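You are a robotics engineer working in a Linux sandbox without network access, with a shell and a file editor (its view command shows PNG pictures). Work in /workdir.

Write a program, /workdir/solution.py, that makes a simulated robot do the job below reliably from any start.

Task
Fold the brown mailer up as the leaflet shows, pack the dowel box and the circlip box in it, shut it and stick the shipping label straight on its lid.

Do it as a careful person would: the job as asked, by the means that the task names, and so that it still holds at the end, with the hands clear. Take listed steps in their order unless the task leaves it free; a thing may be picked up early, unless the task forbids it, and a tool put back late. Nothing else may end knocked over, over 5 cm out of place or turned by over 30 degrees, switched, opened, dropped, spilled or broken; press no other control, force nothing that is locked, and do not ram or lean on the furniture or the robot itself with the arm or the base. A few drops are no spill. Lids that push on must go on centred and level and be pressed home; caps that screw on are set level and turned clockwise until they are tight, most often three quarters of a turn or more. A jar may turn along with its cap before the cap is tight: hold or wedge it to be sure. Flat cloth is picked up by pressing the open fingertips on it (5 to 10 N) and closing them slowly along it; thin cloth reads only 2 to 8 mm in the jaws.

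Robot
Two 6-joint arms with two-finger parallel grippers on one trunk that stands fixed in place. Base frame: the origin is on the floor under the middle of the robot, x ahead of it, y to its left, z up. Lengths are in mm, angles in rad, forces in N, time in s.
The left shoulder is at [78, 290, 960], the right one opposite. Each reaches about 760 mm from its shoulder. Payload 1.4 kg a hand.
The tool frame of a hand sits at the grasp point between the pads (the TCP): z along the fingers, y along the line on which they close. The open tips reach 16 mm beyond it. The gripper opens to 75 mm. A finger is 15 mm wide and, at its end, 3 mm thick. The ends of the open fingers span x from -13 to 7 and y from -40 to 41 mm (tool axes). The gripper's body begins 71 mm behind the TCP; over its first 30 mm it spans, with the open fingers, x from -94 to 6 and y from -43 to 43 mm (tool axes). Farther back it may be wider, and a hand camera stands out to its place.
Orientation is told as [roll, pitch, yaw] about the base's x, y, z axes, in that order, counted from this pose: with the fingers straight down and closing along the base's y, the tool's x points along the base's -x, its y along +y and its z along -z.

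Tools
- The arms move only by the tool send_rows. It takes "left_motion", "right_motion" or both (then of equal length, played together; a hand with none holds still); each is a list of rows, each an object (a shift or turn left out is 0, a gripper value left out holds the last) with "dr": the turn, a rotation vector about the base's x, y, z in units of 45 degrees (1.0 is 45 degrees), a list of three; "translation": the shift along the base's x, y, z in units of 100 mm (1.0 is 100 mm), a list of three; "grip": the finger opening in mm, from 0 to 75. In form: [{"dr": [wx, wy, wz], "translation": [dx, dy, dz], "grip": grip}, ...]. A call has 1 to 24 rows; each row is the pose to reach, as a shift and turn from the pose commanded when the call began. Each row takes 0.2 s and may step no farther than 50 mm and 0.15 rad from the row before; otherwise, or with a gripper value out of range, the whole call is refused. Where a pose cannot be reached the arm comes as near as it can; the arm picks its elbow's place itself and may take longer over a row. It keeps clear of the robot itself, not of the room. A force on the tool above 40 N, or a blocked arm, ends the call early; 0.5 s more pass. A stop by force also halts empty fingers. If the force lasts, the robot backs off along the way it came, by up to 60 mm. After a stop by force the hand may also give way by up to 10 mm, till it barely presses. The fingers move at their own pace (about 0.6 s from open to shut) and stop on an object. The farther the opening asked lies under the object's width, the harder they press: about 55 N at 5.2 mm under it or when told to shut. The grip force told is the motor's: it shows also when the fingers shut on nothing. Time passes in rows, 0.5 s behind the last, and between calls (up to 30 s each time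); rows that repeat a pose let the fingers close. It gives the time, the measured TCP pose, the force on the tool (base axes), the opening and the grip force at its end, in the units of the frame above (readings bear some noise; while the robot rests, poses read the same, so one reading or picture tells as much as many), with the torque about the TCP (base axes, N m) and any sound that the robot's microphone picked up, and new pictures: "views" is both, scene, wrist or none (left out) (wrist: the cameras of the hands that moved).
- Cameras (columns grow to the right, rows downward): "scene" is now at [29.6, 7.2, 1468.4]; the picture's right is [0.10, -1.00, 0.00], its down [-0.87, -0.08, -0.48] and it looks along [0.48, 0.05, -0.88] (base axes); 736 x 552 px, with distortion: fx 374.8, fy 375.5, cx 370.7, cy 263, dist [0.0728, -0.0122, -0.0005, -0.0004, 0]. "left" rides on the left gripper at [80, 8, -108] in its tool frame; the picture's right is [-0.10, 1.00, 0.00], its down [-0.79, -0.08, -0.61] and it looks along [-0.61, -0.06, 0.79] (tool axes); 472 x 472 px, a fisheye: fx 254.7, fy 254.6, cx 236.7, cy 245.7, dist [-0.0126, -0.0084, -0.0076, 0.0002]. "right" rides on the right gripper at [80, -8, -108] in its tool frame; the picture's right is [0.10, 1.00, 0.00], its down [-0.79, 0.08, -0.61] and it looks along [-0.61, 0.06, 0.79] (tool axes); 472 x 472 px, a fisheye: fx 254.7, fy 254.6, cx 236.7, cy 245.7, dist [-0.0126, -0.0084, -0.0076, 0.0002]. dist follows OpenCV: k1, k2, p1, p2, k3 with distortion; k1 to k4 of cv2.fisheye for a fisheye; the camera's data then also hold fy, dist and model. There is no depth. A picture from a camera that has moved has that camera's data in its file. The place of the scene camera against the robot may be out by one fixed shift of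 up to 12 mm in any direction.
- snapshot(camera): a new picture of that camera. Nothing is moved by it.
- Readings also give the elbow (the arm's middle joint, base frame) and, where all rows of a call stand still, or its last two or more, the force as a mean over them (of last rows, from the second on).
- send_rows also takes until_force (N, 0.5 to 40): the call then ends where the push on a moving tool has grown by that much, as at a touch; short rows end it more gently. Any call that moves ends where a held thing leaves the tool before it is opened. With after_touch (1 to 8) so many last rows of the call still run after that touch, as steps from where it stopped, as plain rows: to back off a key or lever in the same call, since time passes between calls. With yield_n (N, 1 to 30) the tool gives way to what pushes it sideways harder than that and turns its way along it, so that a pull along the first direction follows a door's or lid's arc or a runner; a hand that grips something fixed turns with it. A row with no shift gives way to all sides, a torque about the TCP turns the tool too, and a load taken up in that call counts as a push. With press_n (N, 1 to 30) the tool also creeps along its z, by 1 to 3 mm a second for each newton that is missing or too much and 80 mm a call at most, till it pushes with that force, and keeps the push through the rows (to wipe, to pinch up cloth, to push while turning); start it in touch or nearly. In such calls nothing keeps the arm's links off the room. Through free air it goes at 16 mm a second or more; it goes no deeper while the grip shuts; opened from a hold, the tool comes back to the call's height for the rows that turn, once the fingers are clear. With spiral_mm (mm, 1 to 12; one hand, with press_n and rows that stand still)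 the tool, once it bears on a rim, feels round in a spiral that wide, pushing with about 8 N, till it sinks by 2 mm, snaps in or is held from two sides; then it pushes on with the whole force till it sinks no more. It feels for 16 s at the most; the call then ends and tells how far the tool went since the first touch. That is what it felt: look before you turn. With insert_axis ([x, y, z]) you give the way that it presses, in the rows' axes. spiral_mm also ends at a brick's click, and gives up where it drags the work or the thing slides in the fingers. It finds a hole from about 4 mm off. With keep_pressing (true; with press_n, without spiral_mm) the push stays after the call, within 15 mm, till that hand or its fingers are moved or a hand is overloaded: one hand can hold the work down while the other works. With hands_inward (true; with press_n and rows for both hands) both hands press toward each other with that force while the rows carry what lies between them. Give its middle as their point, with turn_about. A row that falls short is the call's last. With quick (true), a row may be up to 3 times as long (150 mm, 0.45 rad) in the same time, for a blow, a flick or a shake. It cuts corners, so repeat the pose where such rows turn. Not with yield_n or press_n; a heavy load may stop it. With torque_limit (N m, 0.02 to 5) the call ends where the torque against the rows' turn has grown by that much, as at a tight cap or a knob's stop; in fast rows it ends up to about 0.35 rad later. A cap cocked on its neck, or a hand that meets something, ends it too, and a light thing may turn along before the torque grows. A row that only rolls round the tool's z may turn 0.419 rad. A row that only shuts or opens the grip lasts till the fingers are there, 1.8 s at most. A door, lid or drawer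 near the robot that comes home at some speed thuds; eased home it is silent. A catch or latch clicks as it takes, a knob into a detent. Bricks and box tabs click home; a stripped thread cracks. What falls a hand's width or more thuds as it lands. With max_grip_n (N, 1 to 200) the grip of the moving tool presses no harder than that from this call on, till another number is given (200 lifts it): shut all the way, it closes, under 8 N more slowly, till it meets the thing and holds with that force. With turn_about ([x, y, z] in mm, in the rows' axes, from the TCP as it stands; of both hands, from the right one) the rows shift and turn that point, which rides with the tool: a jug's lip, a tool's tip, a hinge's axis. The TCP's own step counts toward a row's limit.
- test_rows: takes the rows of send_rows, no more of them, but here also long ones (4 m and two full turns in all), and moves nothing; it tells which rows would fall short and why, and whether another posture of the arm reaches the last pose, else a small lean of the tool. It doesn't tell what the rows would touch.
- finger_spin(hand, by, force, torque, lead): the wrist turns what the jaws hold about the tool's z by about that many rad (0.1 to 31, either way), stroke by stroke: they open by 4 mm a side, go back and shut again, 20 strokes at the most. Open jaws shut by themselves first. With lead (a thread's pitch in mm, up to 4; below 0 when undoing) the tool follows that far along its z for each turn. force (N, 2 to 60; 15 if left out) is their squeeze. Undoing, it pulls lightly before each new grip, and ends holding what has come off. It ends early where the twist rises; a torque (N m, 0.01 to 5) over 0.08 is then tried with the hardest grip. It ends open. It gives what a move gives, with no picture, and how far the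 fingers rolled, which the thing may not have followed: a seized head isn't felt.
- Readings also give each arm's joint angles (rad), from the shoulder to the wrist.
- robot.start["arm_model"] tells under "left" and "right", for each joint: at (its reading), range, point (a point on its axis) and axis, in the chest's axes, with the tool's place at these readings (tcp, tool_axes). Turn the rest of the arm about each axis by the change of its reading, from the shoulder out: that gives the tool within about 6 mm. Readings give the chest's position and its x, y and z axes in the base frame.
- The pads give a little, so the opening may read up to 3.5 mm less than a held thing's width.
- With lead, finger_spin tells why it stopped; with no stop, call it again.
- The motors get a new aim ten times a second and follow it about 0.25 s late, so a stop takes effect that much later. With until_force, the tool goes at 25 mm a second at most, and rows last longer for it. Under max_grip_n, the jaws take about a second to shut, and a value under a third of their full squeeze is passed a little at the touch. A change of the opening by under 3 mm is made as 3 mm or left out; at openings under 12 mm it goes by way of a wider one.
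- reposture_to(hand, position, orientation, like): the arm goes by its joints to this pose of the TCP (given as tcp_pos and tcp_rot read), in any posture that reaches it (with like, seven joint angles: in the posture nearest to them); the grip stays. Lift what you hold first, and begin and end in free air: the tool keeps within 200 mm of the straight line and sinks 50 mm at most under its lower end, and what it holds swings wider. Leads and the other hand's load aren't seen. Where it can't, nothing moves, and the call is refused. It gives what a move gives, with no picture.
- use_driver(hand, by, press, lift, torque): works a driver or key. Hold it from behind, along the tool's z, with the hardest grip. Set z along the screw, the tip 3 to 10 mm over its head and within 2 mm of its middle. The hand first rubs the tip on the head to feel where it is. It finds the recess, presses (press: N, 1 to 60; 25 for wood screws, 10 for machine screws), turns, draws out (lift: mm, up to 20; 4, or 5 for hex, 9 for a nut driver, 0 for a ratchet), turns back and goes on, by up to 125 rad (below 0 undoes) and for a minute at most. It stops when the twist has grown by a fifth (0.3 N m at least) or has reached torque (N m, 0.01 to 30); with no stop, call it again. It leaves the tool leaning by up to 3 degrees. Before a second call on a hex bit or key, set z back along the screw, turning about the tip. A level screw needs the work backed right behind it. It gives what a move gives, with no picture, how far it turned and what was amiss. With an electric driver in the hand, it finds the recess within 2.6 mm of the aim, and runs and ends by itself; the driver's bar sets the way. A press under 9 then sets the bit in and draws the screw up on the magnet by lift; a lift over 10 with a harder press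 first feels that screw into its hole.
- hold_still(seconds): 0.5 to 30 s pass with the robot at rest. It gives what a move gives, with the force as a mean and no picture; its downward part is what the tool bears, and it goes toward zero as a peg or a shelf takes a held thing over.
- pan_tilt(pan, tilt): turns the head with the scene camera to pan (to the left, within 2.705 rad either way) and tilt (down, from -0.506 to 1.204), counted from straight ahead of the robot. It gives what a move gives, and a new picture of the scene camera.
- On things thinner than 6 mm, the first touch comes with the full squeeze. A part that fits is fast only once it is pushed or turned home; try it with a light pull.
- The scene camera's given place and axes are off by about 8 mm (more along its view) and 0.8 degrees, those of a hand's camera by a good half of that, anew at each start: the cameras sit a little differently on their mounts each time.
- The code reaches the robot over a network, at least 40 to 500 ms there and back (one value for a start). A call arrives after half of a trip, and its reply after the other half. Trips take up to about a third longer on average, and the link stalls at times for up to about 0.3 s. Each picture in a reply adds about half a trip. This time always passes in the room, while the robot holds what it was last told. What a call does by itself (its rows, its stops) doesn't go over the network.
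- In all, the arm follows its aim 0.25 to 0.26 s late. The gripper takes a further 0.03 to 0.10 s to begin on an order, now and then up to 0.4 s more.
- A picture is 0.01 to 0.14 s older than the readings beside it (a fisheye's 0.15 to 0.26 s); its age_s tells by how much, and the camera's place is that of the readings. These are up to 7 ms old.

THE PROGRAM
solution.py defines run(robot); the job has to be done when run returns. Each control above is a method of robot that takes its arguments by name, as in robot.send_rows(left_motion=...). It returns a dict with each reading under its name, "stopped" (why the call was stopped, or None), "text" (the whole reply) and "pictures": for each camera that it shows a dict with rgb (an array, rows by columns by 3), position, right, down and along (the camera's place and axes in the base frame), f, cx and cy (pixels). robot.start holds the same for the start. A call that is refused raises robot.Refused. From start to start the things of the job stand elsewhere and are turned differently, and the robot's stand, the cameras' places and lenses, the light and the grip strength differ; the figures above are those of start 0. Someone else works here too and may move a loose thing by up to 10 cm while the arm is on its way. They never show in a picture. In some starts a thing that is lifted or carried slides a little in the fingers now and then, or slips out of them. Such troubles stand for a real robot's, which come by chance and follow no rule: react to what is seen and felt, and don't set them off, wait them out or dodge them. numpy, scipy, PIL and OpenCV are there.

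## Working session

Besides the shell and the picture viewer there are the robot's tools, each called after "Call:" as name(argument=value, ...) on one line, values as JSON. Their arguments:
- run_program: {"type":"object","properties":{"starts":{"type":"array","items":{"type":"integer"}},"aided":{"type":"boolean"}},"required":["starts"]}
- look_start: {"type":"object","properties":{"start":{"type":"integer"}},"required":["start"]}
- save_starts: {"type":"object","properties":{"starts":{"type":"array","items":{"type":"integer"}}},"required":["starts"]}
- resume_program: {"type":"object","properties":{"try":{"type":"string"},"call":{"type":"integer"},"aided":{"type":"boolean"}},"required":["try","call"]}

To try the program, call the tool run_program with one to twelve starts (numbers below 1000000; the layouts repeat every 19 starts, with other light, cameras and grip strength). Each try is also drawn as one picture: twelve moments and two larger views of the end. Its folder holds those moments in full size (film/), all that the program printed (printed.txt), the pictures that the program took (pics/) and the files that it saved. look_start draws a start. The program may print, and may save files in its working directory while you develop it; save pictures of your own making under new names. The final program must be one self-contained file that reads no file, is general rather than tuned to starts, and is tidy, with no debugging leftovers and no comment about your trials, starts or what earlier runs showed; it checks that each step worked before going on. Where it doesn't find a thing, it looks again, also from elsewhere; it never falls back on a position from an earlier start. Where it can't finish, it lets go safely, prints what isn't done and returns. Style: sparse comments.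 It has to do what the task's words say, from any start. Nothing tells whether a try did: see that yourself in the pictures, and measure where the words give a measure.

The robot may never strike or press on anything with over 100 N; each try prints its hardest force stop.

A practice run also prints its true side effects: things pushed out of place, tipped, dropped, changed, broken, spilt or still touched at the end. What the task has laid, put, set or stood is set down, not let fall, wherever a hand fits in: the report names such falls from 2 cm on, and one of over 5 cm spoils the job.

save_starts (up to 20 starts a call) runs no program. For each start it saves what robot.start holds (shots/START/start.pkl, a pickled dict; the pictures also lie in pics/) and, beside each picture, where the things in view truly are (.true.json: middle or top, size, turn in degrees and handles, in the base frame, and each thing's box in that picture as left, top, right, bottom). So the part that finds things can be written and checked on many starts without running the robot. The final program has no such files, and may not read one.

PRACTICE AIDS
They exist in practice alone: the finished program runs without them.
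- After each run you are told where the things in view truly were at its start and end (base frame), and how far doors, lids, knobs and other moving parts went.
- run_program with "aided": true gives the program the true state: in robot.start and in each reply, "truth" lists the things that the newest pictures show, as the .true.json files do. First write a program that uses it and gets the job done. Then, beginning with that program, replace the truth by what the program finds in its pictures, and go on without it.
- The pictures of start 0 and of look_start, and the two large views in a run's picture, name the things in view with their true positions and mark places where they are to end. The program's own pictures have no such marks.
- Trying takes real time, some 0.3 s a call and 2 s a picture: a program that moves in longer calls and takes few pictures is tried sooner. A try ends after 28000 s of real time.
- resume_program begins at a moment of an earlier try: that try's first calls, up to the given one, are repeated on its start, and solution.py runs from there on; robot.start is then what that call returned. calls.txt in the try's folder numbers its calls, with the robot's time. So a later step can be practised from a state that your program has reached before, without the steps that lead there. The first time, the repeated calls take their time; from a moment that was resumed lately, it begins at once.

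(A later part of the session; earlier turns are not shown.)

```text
truly, parts that move: brown mailer front wall turns from 90 (shut) to 0 (open) degrees: 0 at the start, 0 to 159.9 on the way, 89.3 at the end; brown mailer left front ear turns from 90 (shut) to 0 (open) degrees: -0 at the start, -74.4 to 154.9 on the way, 89.5 at the end; brown mailer left outer wall turns from 90 (shut) to 0 (open) degrees: -0 at the start, -0 to 90.5 on the way, 89.6 at the end; brown mailer left wall top turns from 90 (shut) to 0 (open) degrees: 0 at the start, 0 to 98.6 on the way, 85.1 at the end; brown mailer right front ear turns from 90 (shut) to 0 (open) degrees: -0 at the start, -74.4 to 156 on the way, 89.5 at the end; brown mailer back wall turns from 90 (shut) to 0 (open) degrees: -0 at the start, -0 to 148.6 on the way, 91.1 at the end; brown mailer right outer wall turns from 90 (shut) to 0 (open) degrees: -0 at the start, -0 to 90.4 on the way, 89.5 at the end; brown mailer left back ear turns from 90 (shut) to 0 (open) degrees: 0 at the start, -28.1 to 155.2 on the way, 89.5 at the end
end

start 148: the program ran to its end; ended at 877 s after 349 calls; force stops 0; side effects: none; picture: runs/118_start148/film.png
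truly, at the start (base frame, mm): brown mailer middle [468.0, -63.0, 741.0], turned -106.0 degrees; dowel box middle [565.0, -263.0, 748.0], turned -56.0 degrees; brown mailer inside top [472.0, -65.0, 743.0], turned -106.0 degrees; circlip box middle [450.0, -364.0, 749.0], turned -145.0 degrees; shipping label middle [529.0, 252.0, 815.0], turned -91.0 degrees; brown mailer left front ear middle [418.0, 64.0, 741.0], turned to -0.0 degrees (shut 90.0, open 0.0); brown mailer right inner wall middle [418.0, -243.0, 741.0], turned to 0.0 degrees (shut 90.0, open 0.0); brown mailer right front ear middle [359.0, -145.0, 741.0], turned to -0.0 degrees (shut 90.0, open 0.0); brown mailer right wall top middle [427.0, -211.0, 741.0], turned to 0.0 degrees (shut 90.0, open 0.0); brown mailer front wall middle [387.0, -40.0, 741.0], turned to 0.0 degrees (shut 90.0, open 0.0); brown mailer right outer wall middle [436.0, -178.0, 741.0], turned to -0.0 degrees (shut 90.0, open 0.0); brown mailer left outer wall middle [501.0, 51.0, 741.0], turned to -0.0 degrees (shut 90.0, open 0.0); brown mailer left wall top middle [510.0, 84.0, 741.0], turned to 0.0 degrees (shut 90.0, open 0.0); brown mailer left inner wall middle [519.0, 116.0, 741.0], turned to 0.0 degrees (shut 90.0, open 0.0); brown mailer right back ear middle [519.0, -191.0, 741.0], turned to 0.0 degrees (shut 90.0, open 0.0); brown mailer left back ear middle [578.0, 18.0, 741.0], turned to 0.0 degrees (shut 90.0, open 0.0)
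truly, at the end (base frame, mm): brown mailer middle [378.0, -9.0, 741.0], turned -83.0 degrees; brown mailer inside top [382.0, -8.0, 743.0], turned -83.0 degrees; shipping label middle [382.0, -26.0, 802.0], turned -82.0 degrees; lead boot middle [349.0, 495.0, 749.0], turned -90.0 degrees; lead boot middle [349.0, 550.0, 749.0], turned -90.0 degrees; lead boot middle [349.0, 605.0, 749.0], turned -90.0 degrees; ignition lead middle [500.0, 489.0, 745.0]; ignition lead middle [500.0, 544.0, 745.0]; ignition lead middle [500.0, 599.0, 745.0]; brown mailer right wall top middle [388.0, -93.0, 802.0], turned to 92.5 degrees (shut 90.0, open 0.0); brown mailer right front ear middle [357.0, -97.0, 771.0], turned to 89.5 degrees (shut 90.0, open 0.0); brown mailer right outer wall middle [388.0, -97.0, 772.0], turned to 89.6 degrees (shut 90.0, open 0.0); brown mailer right inner wall middle [387.0, -90.0, 772.0], turned to 86.8 degrees (shut 90.0, open 0.0); brown mailer left wall top middle [368.0, 76.0, 803.0], turned to 88.1 degrees (shut 90.0, open 0.0)
truly, parts that move: brown mailer left front ear turns from 90 (shut) to 0 (open) degrees: -0 at the start, -76.8 to 155.6 on the way, 89.5 at the end; brown mailer right inner wall turns from 90 (shut) to 0 (open) degrees: 0 at the start, -0.6 to 98.2 on the way, 86.8 at the end; brown mailer right front ear turns from 90 (shut) to 0 (open) degrees: -0 at the start, -76.8 to 153.7 on the way, 89.5 at the end; brown mailer right wall top turns from 90 (shut) to 0 (open) degrees: 0 at the start, 0 to 99.1 on the way, 92.5 at the end; brown mailer front wall turns from 90 (shut) to 0 (open) degrees: 0 at the start, 0 to 160.6 on the way, 89.3 at the end; brown mailer right outer wall turns from 90 (shut) to 0 (open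) degrees: -0 at the start, -0 to 90.4 on the way, 89.6 at the end; brown mailer left outer wall turns from 90 (shut) to 0 (open) degrees: -0 at the start, -0 to 90.5 on the way, 89.5 at the end; brown mailer left wall top turns from 90 (shut) to 0 (open) degrees: 0 at the start, 0 to 98.8 on the way, 88.1 at the end
end

start 149: the program ran to its end; ended at 790 s after 365 calls; force stops 1, the hardest at 40 N; side effects: none; picture: runs/118_start149/film.png
truly, at the start (base frame, mm): brown mailer middle [404.0, 63.0, 741.0], turned -87.0 degrees; dowel box middle [544.0, -181.0, 748.0], turned 94.0 degrees; brown mailer inside top [408.0, 63.0, 743.0], turned -87.0 degrees; circlip box middle [639.0, -194.0, 749.0], turned -110.0 degrees; shipping label middle [513.0, 364.0, 815.0], turned -109.0 degrees; lead boot middle [349.0, 545.0, 749.0], turned -90.0 degrees; lead boot middle [349.0, 600.0, 749.0], turned -90.0 degrees; lead boot middle [349.0, 655.0, 749.0], turned -90.0 degrees; ignition lead middle [500.0, 539.0, 745.0]; ignition lead middle [500.0, 594.0, 745.0]; brown mailer left inner wall middle [395.0, 249.0, 741.0], turned to 0.0 degrees (shut 90.0, open 0.0); ignition lead middle [500.0, 649.0, 745.0]; brown mailer left wall top middle [396.0, 215.0, 741.0], turned to 0.0 degrees (shut 90.0, open 0.0); label feeder middle [553.0, 351.0, 777.0], turned -109.0 degrees; brown mailer left front ear middle [315.0, 167.0, 741.0], turned to -0.0 degrees (shut 90.0, open 0.0); brown mailer right inner wall middle [412.0, -123.0, 741.0], turned to 0.0 degrees (shut 90.0, open 0.0)
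truly, at the end (base frame, mm): brown mailer middle [371.0, -13.0, 741.0], turned -92.0 degrees; dowel box middle [377.0, -43.0, 751.0], turned 178.0 degrees; brown mailer inside top [374.0, -13.0, 743.0], turned -92.0 degrees; shipping label middle [373.0, -32.0, 802.0], turned -92.0 degrees; lead boot middle [349.0, 545.0, 749.0], turned -90.0 degrees; lead boot middle [349.0, 600.0, 749.0], turned -90.0 degrees; ignition lead middle [500.0, 539.0, 745.0]; ignition lead middle [500.0, 594.0, 745.0]; label feeder middle [553.0, 350.0, 777.0], turned -109.0 degrees; brown mailer right wall top middle [367.0, -98.0, 802.0], turned to 92.1 degrees (shut 90.0, open 0.0); brown mailer right front ear middle [336.0, -97.0, 771.0], turned to 89.5 degrees (shut 90.0, open 0.0); brown mailer right outer wall middle [367.0, -102.0, 772.0], turned to 89.6 degrees (shut 90.0, open 0.0); ignition lead middle [500.0, 649.0, 745.0]; brown mailer right inner wall middle [367.0, -95.0, 772.0], turned to 87.2 degrees (shut 90.0, open 0.0); brown mailer right lid wing middle [368.0, -86.0, 778.0], turned to 100.5 degrees (shut 90.0, open 0.0); brown mailer left wall top middle [374.0, 72.0, 803.0], turned to 80.1 degrees (shut 90.0, open 0.0)
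truly, parts that move: brown mailer left inner wall turns from 90 (shut) to 0 (open) degrees: 0 at the start, -2.1 to 109.4 on the way, 99.1 at the end; brown mailer left wall top turns from 90 (shut) to 0 (open) degrees: 0 at the start, 0 to 80.7 on the way, 80.1 at the end; brown mailer left front ear turns from 90 (shut) to 0 (open) degrees: -0 at the start, -75.5 to 156.5 on the way, 89.5 at the end; brown mailer right inner wall turns from 90 (shut) to 0 (open) degrees: 0 at the start, -2.3 to 109.8 on the way, 87.2 at the end; brown mailer left outer wall turns from 90 (shut) to 0 (open) degrees: -0 at the start, -0 to 90.4 on the way, 89.6 at the end; brown mailer front wall turns from 90 (shut) to 0 (open) degrees: 0 at the start, 0 to 160.2 on the way, 89.4 at the end; brown mailer right front ear turns from 90 (shut) to 0 (open) degrees: -0 at the start, -75.5 to 155.6 on the way, 89.5 at the end; brown mailer right wall top turns from 90 (shut) to 0 (open) degrees: 0 at the start, 0 to 98.8 on the way, 92.1 at the end
end

start 150: the program ran to its end; ended at 834 s after 371 calls; force stops 0; side effects: none; picture: runs/118_start150/film.png
truly, at the start (base frame, mm): brown mailer middle [300.0, -19.0, 741.0], turned -116.0 degrees; dowel box middle [412.0, -333.0, 748.0], turned 10.0 degrees; brown mailer inside top [304.0, -21.0, 743.0], turned -116.0 degrees; circlip box middle [279.0, -326.0, 749.0], turned -120.0 degrees; shipping label middle [496.0, 179.0, 815.0], turned -66.0 degrees; brown mailer left front ear middle [273.0, 115.0, 741.0], turned to -0.0 degrees (shut 90.0, open 0.0); brown mailer front wall middle [224.0, 17.0, 741.0], turned to 0.0 degrees (shut 90.0, open 0.0); brown mailer left outer wall middle [352.0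, 88.0, 741.0], turned to -0.0 degrees (shut 90.0, open 0.0); brown mailer right inner wall middle [219.0, -187.0, 741.0], turned to 0.0 degrees (shut 90.0, open 0.0); brown mailer right back ear middle [328.0, -154.0, 741.0], turned to 0.0 degrees (shut 90.0, open 0.0); brown mailer right wall top middle [234.0, -157.0, 741.0], turned to 0.0 degrees (shut 90.0, open 0.0); brown mailer left wall top middle [367.0, 118.0, 741.0], turned to 0.0 degrees (shut 90.0, open 0.0); brown mailer right lid wing middle [408.0, -182.0, 741.0], turned to 0.0 degrees (shut 90.0, open 0.0); brown mailer right outer wall middle [248.0, -127.0, 741.0], turned to -0.0 degrees (shut 90.0, open 0.0); brown mailer left inner wall middle [381.0, 148.0, 741.0], turned to 0.0 degrees (shut 90.0, open 0.0); brown mailer left back ear middle [422.0, 42.0, 741.0], turned to 0.0 degrees (shut 90.0, open 0.0)
truly, at the end (base frame, mm): brown mailer middle [368.0, -84.0, 741.0], turned -96.0 degrees; brown mailer inside top [372.0, -85.0, 743.0], turned -96.0 degrees; circlip box middle [372.0, -52.0, 752.0], turned 173.0 degrees; shipping label middle [370.0, -104.0, 802.0], turned -96.0 degrees; lead boot middle [249.0, 445.0, 749.0], turned -90.0 degrees; lead boot middle [249.0, 500.0, 749.0], turned -90.0 degrees; lead boot middle [249.0, 555.0, 749.0], turned -90.0 degrees; ignition lead middle [400.0, 439.0, 745.0]; ignition lead middle [400.0, 494.0, 745.0]; ignition lead middle [400.0, 549.0, 745.0]; brown mailer right wall top middle [360.0, -169.0, 803.0], turned to 89.1 degrees (shut 90.0, open 0.0); brown mailer right front ear middle [329.0, -166.0, 771.0], turned to 89.5 degrees (shut 90.0, open 0.0); brown mailer right outer wall middle [359.0, -173.0, 772.0], turned to 89.5 degrees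 (shut 90.0, open 0.0); brown mailer right inner wall middle [360.0, -165.0, 773.0], turned to 90.3 degrees (shut 90.0, open 0.0); brown mailer right back ear middle [389.0, -172.0, 770.0], turned to 89.5 degrees (shut 90.0, open 0.0); lead boot middle [551.0, 445.0, 749.0], turned -90.0 degrees
truly, parts that move: brown mailer left front ear turns from 90 (shut) to 0 (open) degrees: -0 at the start, -71.9 to 156.1 on the way, 89.5 at the end; brown mailer front wall turns from 90 (shut) to 0 (open) degrees: 0 at the start, 0 to 159.1 on the way, 89.3 at the end; brown mailer left outer wall turns from 90 (shut) to 0 (open) degrees: -0 at the start, -0 to 90.4 on the way, 89.6 at the end; brown mailer right inner wall turns from 90 (shut) to 0 (open) degrees: 0 at the start, 0 to 104.9 on the way, 90.3 at the end; brown mailer right back ear turns from 90 (shut) to 0 (open) degrees: 0 at the start, -29.5 to 153.9 on the way, 89.5 at the end; brown mailer right wall top turns from 90 (shut) to 0 (open) degrees: 0 at the start, 0 to 98.3 on the way, 89.1 at the end; brown mailer left wall top turns from 90 (shut) to 0 (open) degrees: 0 at the start, 0 to 98.3 on the way, 91.9 at the end; brown mailer right lid wing turns from 90 (shut) to 0 (open) degrees: 0 at the start, -1.5 to 172 on the way, 103.2 at the end
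end

start 151: the program ran to its end; ended at 762 s after 335 calls; force stops 0; side effects: none; picture: runs/118_start151/film.png
truly, at the start (base frame, mm): brown mailer middle [416.0, 19.0, 741.0], turned -56.0 degrees; dowel box middle [567.0, -270.0, 748.0], turned 43.0 degrees; brown mailer inside top [419.0, 21.0, 743.0], turned -56.0 degrees; circlip box middle [428.0, -331.0, 749.0], turned -108.0 degrees; shipping label middle [535.0, 308.0, 815.0], turned -95.0 degrees; brown mailer left wall top middle [329.0, 145.0, 741.0], turned to 0.0 degrees (shut 90.0, open 0.0); brown mailer left outer wall middle [348.0, 117.0, 741.0], turned to -0.0 degrees (shut 90.0, open 0.0); brown mailer left inner wall middle [310.0, 173.0, 741.0], turned to 0.0 degrees (shut 90.0, open 0.0); brown mailer left front ear middle [286.0, 62.0, 741.0], turned to -0.0 degrees (shut 90.0, open 0.0); brown mailer right front ear middle [408.0, -118.0, 741.0], turned to -0.0 degrees (shut 90.0, open 0.0); brown mailer left back ear middle [423.0, 156.0, 741.0], turned to 0.0 degrees (shut 90.0, open 0.0); brown mailer front wall middle [346.0, -28.0, 741.0], turned to 0.0 degrees (shut 90.0, open 0.0); brown mailer back wall middle [485.0, 67.0, 741.0], turned to -0.0 degrees (shut 90.0, open 0.0); brown mailer right outer wall middle [483.0, -79.0, 741.0], turned to -0.0 degrees (shut 90.0, open 0.0); brown mailer left lid wing middle [498.0, 196.0, 741.0], turned to 0.0 degrees (shut 90.0, open 0.0); brown mailer right wall top middle [502.0, -107.0, 741.0], turned to 0.0 degrees (shut 90.0, open 0.0)
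truly, at the end (base frame, mm): brown mailer middle [395.0, 7.0, 741.0], turned -89.0 degrees; brown mailer inside top [399.0, 7.0, 743.0], turned -89.0 degrees; shipping label middle [395.0, -11.0, 802.0], turned -90.0 degrees; lead boot middle [349.0, 495.0, 749.0], turned -90.0 degrees; lead boot middle [349.0, 550.0, 749.0], turned -90.0 degrees; lead boot middle [349.0, 605.0, 749.0], turned -90.0 degrees; ignition lead middle [500.0, 489.0, 745.0]; ignition lead middle [500.0, 544.0, 745.0]; ignition lead middle [500.0, 599.0, 745.0]; label feeder middle [578.0, 305.0, 777.0], turned -95.0 degrees; brown mailer left wall top middle [394.0, 92.0, 802.0], turned to 93.4 degrees (shut 90.0, open 0.0); brown mailer left front ear middle [364.0, 92.0, 771.0], turned to 89.5 degrees (shut 90.0, open 0.0); brown mailer right wall top middle [396.0, -78.0, 802.0], turned to 90.7 degrees (shut 90.0, open 0.0); brown mailer left outer wall middle [394.0, 95.0, 772.0], turned to 89.6 degrees (shut 90.0, open 0.0); brown mailer right front ear middle [365.0, -79.0, 771.0], turned to 89.5 degrees (shut 90.0, open 0.0); brown mailer left inner wall middle [394.0, 88.0, 772.0], turned to 85.9 degrees (shut 90.0, open 0.0)
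truly, parts that move: brown mailer left wall top turns from 90 (shut) to 0 (open) degrees: 0 at the start, 0 to 98.8 on the way, 93.4 at the end; brown mailer left outer wall turns from 90 (shut) to 0 (open) degrees: -0 at the start, -0 to 90.5 on the way, 89.6 at the end; brown mailer left inner wall turns from 90 (shut) to 0 (open) degrees: 0 at the start, -0.8 to 105 on the way, 85.9 at the end; brown mailer left front ear turns from 90 (shut) to 0 (open) degrees: -0 at the start, -73 to 155.2 on the way, 89.5 at the end; brown mailer right front ear turns from 90 (shut) to 0 (open) degrees: -0 at the start, -73 to 156 on the way, 89.5 at the end; brown mailer left back ear turns from 90 (shut) to 0 (open) degrees: 0 at the start, -22.8 to 153.1 on the way, 89.5 at the end; brown mailer front wall turns from 90 (shut) to 0 (open) degrees: 0 at the start, 0 to 159.5 on the way, 89.3 at the end; brown mailer back wall turns from 90 (shut) to 0 (open) degrees: -0 at the start, -0 to 146.4 on the way, 91.1 at the end
end

start 152: the program ran to its end; ended at 849 s after 353 calls; force stops 0; side effects: none; picture: runs/118_start152/film.png
truly, at the start (base frame, mm): brown mailer middle [323.0, 43.0, 741.0], turned -91.0 degrees; dowel box middle [564.0, -256.0, 748.0], turned -102.0 degrees; brown mailer inside top [327.0, 42.0, 743.0], turned -91.0 degrees; circlip box middle [464.0, -216.0, 749.0], turned -3.0 degrees; shipping label middle [511.0, 326.0, 815.0], turned -60.0 degrees; brown mailer left wall top middle [326.0, 195.0, 741.0], turned to 0.0 degrees (shut 90.0, open 0.0); brown mailer left outer wall middle [325.0, 162.0, 741.0], turned to -0.0 degrees (shut 90.0, open 0.0); brown mailer left inner wall middle [326.0, 229.0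, 741.0], turned to 0.0 degrees (shut 90.0, open 0.0); brown mailer left back ear middle [408.0, 150.0, 741.0], turned to 0.0 degrees (shut 90.0, open 0.0); brown mailer left front ear middle [242.0, 153.0, 741.0], turned to -0.0 degrees (shut 90.0, open 0.0); brown mailer left lid wing middle [493.0, 139.0, 741.0], turned to 0.0 degrees (shut 90.0, open 0.0); brown mailer back wall middle [408.0, 41.0, 741.0], turned to -0.0 degrees (shut 90.0, open 0.0); brown mailer front wall middle [239.0, 44.0, 741.0], turned to 0.0 degrees (shut 90.0, open 0.0); brown mailer lid middle [491.0, 40.0, 741.0], turned to -0.0 degrees (shut 90.0, open 0.0); label feeder middle [549.0, 348.0, 777.0], turned -60.0 degrees; brown mailer right back ear middle [404.0, -68.0, 741.0], turned to 0.0 degrees (shut 90.0, open 0.0)
truly, at the end (base frame, mm): brown mailer middle [373.0, 0.0, 741.0], turned -90.0 degrees; brown mailer inside top [377.0, 0.0, 743.0], turned -90.0 degrees; shipping label middle [374.0, -20.0, 802.0], turned -91.0 degrees; lead boot middle [249.0, 545.0, 749.0], turned -90.0 degrees; lead boot middle [249.0, 600.0, 749.0], turned -90.0 degrees; ignition lead middle [400.0, 539.0, 745.0]; lead boot middle [249.0, 655.0, 749.0], turned -90.0 degrees; ignition lead middle [400.0, 594.0, 745.0]; ignition lead middle [400.0, 649.0, 745.0]; label feeder middle [549.0, 348.0, 777.0], turned -60.0 degrees; lead boot middle [551.0, 545.0, 749.0], turned -90.0 degrees; brown mailer right wall top middle [373.0, -86.0, 802.0], turned to 92.8 degrees (shut 90.0, open 0.0); brown mailer left wall top middle [374.0, 85.0, 803.0], turned to 80.4 degrees (shut 90.0, open 0.0); brown mailer right front ear middle [342.0, -85.0, 771.0], turned to 89.5 degrees (shut 90.0, open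 0.0); brown mailer left front ear middle [343.0, 85.0, 771.0], turned to 89.5 degrees (shut 90.0, open 0.0); lead boot middle [551.0, 600.0, 749.0], turned -90.0 degrees
truly, parts that move: brown mailer left wall top turns from 90 (shut) to 0 (open) degrees: 0 at the start, 0 to 98.9 on the way, 80.4 at the end; brown mailer left outer wall turns from 90 (shut) to 0 (open) degrees: -0 at the start, -0 to 90.5 on the way, 89.6 at the end; brown mailer left inner wall turns from 90 (shut) to 0 (open) degrees: 0 at the start, -1.5 to 108.7 on the way, 98.9 at the end; brown mailer left back ear turns from 90 (shut) to 0 (open) degrees: 0 at the start, -28.6 to 153.4 on the way, 89.5 at the end; brown mailer left front ear turns from 90 (shut) to 0 (open) degrees: -0 at the start, -75.2 to 156.4 on the way, 89.5 at the end; brown mailer left lid wing turns from 90 (shut) to 0 (open) degrees: 0 at the start, -1.4 to 172 on the way, 103.2 at the end; brown mailer back wall turns from 90 (shut) to 0 (open) degrees: -0 at the start, -0 to 148.8 on the way, 91.1 at the end; brown mailer front wall turns from 90 (shut) to 0 (open) degrees: 0 at the start, 0 to 160.1 on the way, 89.3 at the end
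end

start 153: the program ran to its end; ended at 794 s after 359 calls; force stops 0; side effects: none; picture: runs/118_start153/film.png
truly, at the start (base frame, mm): brown mailer middle [459.0, 17.0, 741.0], turned 153.0 degrees; dowel box middle [549.0, -294.0, 748.0], turned 144.0 degrees; brown mailer inside top [457.0, 13.0, 743.0], turned 153.0 degrees; circlip box middle [353.0, -437.0, 749.0], turned -11.0 degrees; shipping label middle [518.0, 240.0, 815.0], turned -90.0 degrees; brown mailer right wall top middle [322.0, 85.0, 741.0], turned to 0.0 degrees (shut 90.0, open 0.0); brown mailer right outer wall middle [352.0, 70.0, 741.0], turned to -0.0 degrees (shut 90.0, open 0.0); brown mailer right inner wall middle [292.0, 100.0, 741.0], turned to 0.0 degrees (shut 90.0, open 0.0); brown mailer right back ear middle [325.0, -9.0, 741.0], turned to 0.0 degrees (shut 90.0, open 0.0); brown mailer right front ear middle [399.0, 140.0, 741.0], turned to -0.0 degrees (shut 90.0, open 0.0); brown mailer back wall middle [421.0, -59.0, 741.0], turned to -0.0 degrees (shut 90.0, open 0.0); brown mailer front wall middle [497.0, 92.0, 741.0], turned to 0.0 degrees (shut 90.0, open 0.0); brown mailer right lid wing middle [295.0, -89.0, 741.0], turned to 0.0 degrees (shut 90.0, open 0.0); brown mailer lid middle [384.0, -133.0, 741.0], turned to -0.0 degrees (shut 90.0, open 0.0); label feeder middle [561.0, 240.0, 777.0], turned -90.0 degrees; brown mailer left outer wall middle [566.0, -36.0, 741.0], turned to -0.0 degrees (shut 90.0, open 0.0)
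truly, at the end (base frame, mm): brown mailer middle [390.0, -19.0, 741.0], turned -90.0 degrees; brown mailer inside top [394.0, -19.0, 743.0], turned -90.0 degrees; shipping label middle [393.0, -36.0, 802.0], turned -91.0 degrees; lead boot middle [299.0, 445.0, 749.0], turned -90.0 degrees; lead boot middle [299.0, 500.0, 749.0], turned -90.0 degrees; lead boot middle [299.0, 555.0, 749.0], turned -90.0 degrees; ignition lead middle [450.0, 439.0, 745.0]; ignition lead middle [450.0, 494.0, 745.0]; ignition lead middle [450.0, 549.0, 745.0]; brown mailer right wall top middle [390.0, -104.0, 803.0], turned to 81.3 degrees (shut 90.0, open 0.0); brown mailer right front ear middle [359.0, -104.0, 771.0], turned to 89.5 degrees (shut 90.0, open 0.0); brown mailer right outer wall middle [390.0, -108.0, 772.0], turned to 89.6 degrees (shut 90.0, open 0.0); brown mailer right inner wall middle [390.0, -100.0, 774.0], turned to 97.9 degrees (shut 90.0, open 0.0); lead boot middle [601.0, 445.0, 749.0], turned -90.0 degrees; brown mailer right back ear middle [420.0, -104.0, 770.0], turned to 89.5 degrees (shut 90.0, open 0.0); lead boot middle [601.0, 500.0, 749.0], turned -90.0 degrees
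truly, parts that move: brown mailer right wall top turns from 90 (shut) to 0 (open) degrees: 0 at the start, 0 to 89.6 on the way, 81.3 at the end; brown mailer right outer wall turns from 90 (shut) to 0 (open) degrees: -0 at the start, -0 to 90.4 on the way, 89.6 at the end; brown mailer right inner wall turns from 90 (shut) to 0 (open) degrees: 0 at the start, 0 to 110.6 on the way, 97.9 at the end; brown mailer right back ear turns from 90 (shut) to 0 (open) degrees: 0 at the start, -29.5 to 137.4 on the way, 89.5 at the end; brown mailer right front ear turns from 90 (shut) to 0 (open) degrees: -0 at the start, -73.6 to 158.9 on the way, 89.5 at the end; brown mailer back wall turns from 90 (shut) to 0 (open) degrees: -0 at the start, -0 to 149 on the way, 91.1 at the end; brown mailer front wall turns from 90 (shut) to 0 (open) degrees: 0 at the start, 0 to 159.6 on the way, 89.3 at the end; brown mailer right lid wing turns from 90 (shut) to 0 (open) degrees: 0 at the start, -1.4 to 172 on the way, 101.3 at the end
end

start 154: the program ran to its end; ended at 783 s after 331 calls; force stops 0; side effects: none; picture: runs/118_start154/film.png
truly, at the start (base frame, mm): brown mailer middle [426.0, -30.0, 741.0], turned -83.0 degrees; dowel box middle [580.0, -194.0, 748.0], turned 133.0 degrees; brown mailer inside top [430.0, -30.0, 743.0], turned -83.0 degrees; circlip box middle [374.0, -335.0, 749.0], turned -161.0 degrees; shipping label middle [502.0, 404.0, 815.0], turned -96.0 degrees; brown mailer right front ear middle [357.0, -149.0, 741.0], turned to -0.0 degrees (shut 90.0, open 0.0); brown mailer right inner wall middle [450.0, -215.0, 741.0], turned to 0.0 degrees (shut 90.0, open 0.0); brown mailer right wall top middle [446.0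, -182.0, 741.0], turned to 0.0 degrees (shut 90.0, open 0.0); brown mailer right outer wall middle [441.0, -148.0, 741.0], turned to -0.0 degrees (shut 90.0, open 0.0); brown mailer front wall middle [342.0, -41.0, 741.0], turned to 0.0 degrees (shut 90.0, open 0.0); brown mailer left front ear middle [329.0, 67.0, 741.0], turned to -0.0 degrees (shut 90.0, open 0.0); brown mailer right back ear middle [522.0, -127.0, 741.0], turned to 0.0 degrees (shut 90.0, open 0.0); brown mailer left outer wall middle [410.0, 88.0, 741.0], turned to -0.0 degrees (shut 90.0, open 0.0); brown mailer left wall top middle [406.0, 121.0, 741.0], turned to 0.0 degrees (shut 90.0, open 0.0); brown mailer left inner wall middle [401.0, 154.0, 741.0], turned to 0.0 degrees (shut 90.0, open 0.0); brown mailer back wall middle [510.0, -19.0, 741.0], turned to -0.0 degrees (shut 90.0, open 0.0)
truly, at the end (base frame, mm): brown mailer middle [405.0, -15.0, 741.0], turned -88.0 degrees; brown mailer inside top [409.0, -15.0, 743.0], turned -88.0 degrees; shipping label middle [407.0, -33.0, 802.0], turned -87.0 degrees; lead boot middle [349.0, 545.0, 749.0], turned -90.0 degrees; lead boot middle [349.0, 600.0, 749.0], turned -90.0 degrees; lead boot middle [349.0, 655.0, 749.0], turned -90.0 degrees; ignition lead middle [500.0, 539.0, 745.0]; label feeder middle [545.0, 399.0, 777.0], turned -96.0 degrees; ignition lead middle [500.0, 594.0, 745.0]; brown mailer right wall top middle [408.0, -100.0, 802.0], turned to 91.5 degrees (shut 90.0, open 0.0); brown mailer right front ear middle [378.0, -101.0, 771.0], turned to 89.5 degrees (shut 90.0, open 0.0); ignition lead middle [500.0, 649.0, 745.0]; brown mailer right outer wall middle [408.0, -103.0, 772.0], turned to 89.6 degrees (shut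 90.0, open 0.0); brown mailer right inner wall middle [408.0, -96.0, 772.0], turned to 87.8 degrees (shut 90.0, open 0.0); brown mailer right lid wing middle [409.0, -87.0, 778.0], turned to 102.9 degrees (shut 90.0, open 0.0)
truly, parts that move: brown mailer right front ear turns from 90 (shut) to 0 (open) degrees: -0 at the start, -74.9 to 155.6 on the way, 89.5 at the end; brown mailer right inner wall turns from 90 (shut) to 0 (open) degrees: 0 at the start, -0.2 to 106 on the way, 87.8 at the end; brown mailer right wall top turns from 90 (shut) to 0 (open) degrees: 0 at the start, 0 to 98.9 on the way, 91.5 at the end; brown mailer right outer wall turns from 90 (shut) to 0 (open) degrees: -0 at the start, -0 to 90.5 on the way, 89.6 at the end; brown mailer front wall turns from 90 (shut) to 0 (open) degrees: 0 at the start, 0 to 160 on the way, 89.3 at the end; brown mailer left front ear turns from 90 (shut) to 0 (open) degrees: -0 at the start, -74.9 to 155.3 on the way, 89.5 at the end; brown mailer right back ear turns from 90 (shut) to 0 (open) degrees: 0 at the start, -32.2 to 151.6 on the way, 89.5 at the end; brown mailer left outer wall turns from 90 (shut) to 0 (open) degrees: -0 at the start, -0 to 90.4 on the way, 89.6 at the end
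end

start 156: the program ran to its end; ended at 733 s after 347 calls; force stops 0; side effects: none; picture: runs/118_start156/film.png
truly, at the start (base frame, mm): brown mailer middle [354.0, -57.0, 741.0], turned -100.0 degrees; dowel box middle [518.0, -352.0, 748.0], turned -79.0 degrees; brown mailer inside top [358.0, -57.0, 743.0], turned -100.0 degrees; circlip box middle [320.0, -363.0, 749.0], turned -121.0 degrees; shipping label middle [444.0, 198.0, 815.0], turned -74.0 degrees; brown mailer left front ear middle [291.0, 65.0, 741.0], turned to -0.0 degrees (shut 90.0, open 0.0); brown mailer front wall middle [271.0, -42.0, 741.0], turned to 0.0 degrees (shut 90.0, open 0.0); brown mailer left outer wall middle [374.0, 60.0, 741.0], turned to -0.0 degrees (shut 90.0, open 0.0); brown mailer left wall top middle [380.0, 94.0, 741.0], turned to 0.0 degrees (shut 90.0, open 0.0); brown mailer right inner wall middle [321.0, -240.0, 741.0], turned to 0.0 degrees (shut 90.0, open 0.0); brown mailer left inner wall middle [386.0, 127.0, 741.0], turned to 0.0 degrees (shut 90.0, open 0.0); brown mailer right wall top middle [327.0, -207.0, 741.0], turned to 0.0 degrees (shut 90.0, open 0.0); brown mailer right front ear middle [253.0, -149.0, 741.0], turned to -0.0 degrees (shut 90.0, open 0.0); brown mailer left back ear middle [454.0, 36.0, 741.0], turned to 0.0 degrees (shut 90.0, open 0.0); brown mailer right outer wall middle [333.0, -174.0, 741.0], turned to -0.0 degrees (shut 90.0, open 0.0); brown mailer back wall middle [437.0, -71.0, 741.0], turned to -0.0 degrees (shut 90.0, open 0.0)
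truly, at the end (base frame, mm): brown mailer middle [371.0, -70.0, 741.0], turned -93.0 degrees; brown mailer inside top [375.0, -71.0, 743.0], turned -93.0 degrees; circlip box middle [374.0, -39.0, 752.0], turned -3.0 degrees; shipping label middle [372.0, -90.0, 802.0], turned -94.0 degrees; lead boot middle [249.0, 445.0, 749.0], turned -90.0 degrees; lead boot middle [249.0, 500.0, 749.0], turned -90.0 degrees; lead boot middle [249.0, 555.0, 749.0], turned -90.0 degrees; ignition lead middle [400.0, 439.0, 745.0]; ignition lead middle [400.0, 494.0, 745.0]; ignition lead middle [400.0, 549.0, 745.0]; brown mailer right wall top middle [366.0, -155.0, 803.0], turned to 83.1 degrees (shut 90.0, open 0.0); brown mailer right front ear middle [336.0, -154.0, 771.0], turned to 89.5 degrees (shut 90.0, open 0.0); brown mailer right outer wall middle [366.0, -159.0, 772.0], turned to 89.6 degrees (shut 90.0, open 0.0); brown mailer right inner wall middle [367.0, -152.0, 773.0], turned to 96.1 degrees (shut 90.0, open 0.0); brown mailer right lid wing middle [368.0, -142.0, 778.0], turned to 103.2 degrees (shut 90.0, open 0.0); brown mailer right back ear middle [396.0, -157.0, 770.0], turned to 89.5 degrees (shut 90.0, open 0.0)
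truly, parts that move: brown mailer left front ear turns from 90 (shut) to 0 (open) degrees: -0 at the start, -73.8 to 156.3 on the way, 89.5 at the end; brown mailer front wall turns from 90 (shut) to 0 (open) degrees: 0 at the start, 0 to 159.7 on the way, 89.3 at the end; brown mailer left outer wall turns from 90 (shut) to 0 (open) degrees: -0 at the start, -0 to 90.4 on the way, 89.6 at the end; brown mailer left wall top turns from 90 (shut) to 0 (open) degrees: 0 at the start, 0 to 96.6 on the way, 81 at the end; brown mailer right inner wall turns from 90 (shut) to 0 (open) degrees: 0 at the start, -2.3 to 108.5 on the way, 96.1 at the end; brown mailer left inner wall turns from 90 (shut) to 0 (open) degrees: 0 at the start, -6.2 to 107.4 on the way, 98.2 at the end; brown mailer right wall top turns from 90 (shut) to 0 (open) degrees: 0 at the start, 0 to 98.9 on the way, 83.1 at the end; brown mailer right front ear turns from 90 (shut) to 0 (open) degrees: -0 at the start, -73.8 to 155.4 on the way, 89.5 at the end
end

start 157: the program ran to its end; ended at 941 s after 426 calls; force stops 0; side effects: none; picture: runs/118_start157/film.png
truly, at the start (base frame, mm): brown mailer middle [460.0, 105.0, 741.0], turned -105.0 degrees; dowel box middle [629.0, -118.0, 748.0], turned -35.0 degrees; brown mailer inside top [463.0, 104.0, 743.0], turned -105.0 degrees; circlip box middle [600.0, -224.0, 749.0], turned -100.0 degrees; shipping label middle [566.0, 466.0, 815.0], turned -122.0 degrees; brown mailer front wall middle [378.0, 128.0, 741.0], turned to 0.0 degrees (shut 90.0, open 0.0); brown mailer left front ear middle [408.0, 232.0, 741.0], turned to -0.0 degrees (shut 90.0, open 0.0); brown mailer left outer wall middle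 [491.0, 220.0, 741.0], turned to -0.0 degrees (shut 90.0, open 0.0); brown mailer right front ear middle [351.0, 22.0, 741.0], turned to -0.0 degrees (shut 90.0, open 0.0); brown mailer left wall top middle [500.0, 253.0, 741.0], turned to 0.0 degrees (shut 90.0, open 0.0); brown mailer left inner wall middle [509.0, 285.0, 741.0], turned to 0.0 degrees (shut 90.0, open 0.0); brown mailer right outer wall middle [428.0, -10.0, 741.0], turned to -0.0 degrees (shut 90.0, open 0.0); brown mailer back wall middle [541.0, 83.0, 741.0], turned to -0.0 degrees (shut 90.0, open 0.0); brown mailer left back ear middle [568.0, 188.0, 741.0], turned to 0.0 degrees (shut 90.0, open 0.0); brown mailer right wall top middle [419.0, -42.0, 741.0], turned to 0.0 degrees (shut 90.0, open 0.0); brown mailer right back ear middle [511.0, -22.0, 741.0], turned to 0.0 degrees (shut 90.0, open 0.0)
truly, at the end (base frame, mm): brown mailer middle [438.0, -21.0, 741.0], turned -85.0 degrees; dowel box middle [434.0, -54.0, 751.0], turned 7.0 degrees; shipping label middle [444.0, -37.0, 810.0], turned -83.0 degrees; lead boot middle [399.0, 595.0, 749.0], turned -90.0 degrees; lead boot middle [399.0, 650.0, 749.0], turned -90.0 degrees; lead boot middle [399.0, 705.0, 749.0], turned -90.0 degrees; ignition lead middle [550.0, 589.0, 745.0]; label feeder middle [603.0, 443.0, 777.0], turned -122.0 degrees; brown mailer right front ear middle [416.0, -109.0, 771.0], turned to 89.5 degrees (shut 90.0, open 0.0); brown mailer right wall top middle [446.0, -106.0, 802.0], turned to 91.3 degrees (shut 90.0, open 0.0)
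truly, parts that move: brown mailer front wall turns from 90 (shut) to 0 (open) degrees: 0 at the start, 0 to 160.5 on the way, 89.8 at the end; brown mailer left front ear turns from 90 (shut) to 0 (open) degrees: -0 at the start, -76.3 to 156.5 on the way, 89.5 at the end; brown mailer left outer wall turns from 90 (shut) to 0 (open) degrees: -0 at the start, -0 to 90.5 on the way, 89.6 at the end; brown mailer right front ear turns from 90 (shut) to 0 (open) degrees: -0 at the start, -76.3 to 157.7 on the way, 89.5 at the end; brown mailer left wall top turns from 90 (shut) to 0 (open) degrees: 0 at the start, 0 to 98.9 on the way, 87 at the end; brown mailer left inner wall turns from 90 (shut) to 0 (open) degrees: 0 at the start, -0.3 to 106.7 on the way, 92.3 at the end; brown mailer right outer wall turns from 90 (shut) to 0 (open) degrees: -0 at the start, -0.7 to 90.4 on the way, 89.6 at the end; brown mailer back wall turns from 90 (shut) to 0 (open) degrees: -0 at the start, -0 to 148.9 on the way, 91 at the end
end
```

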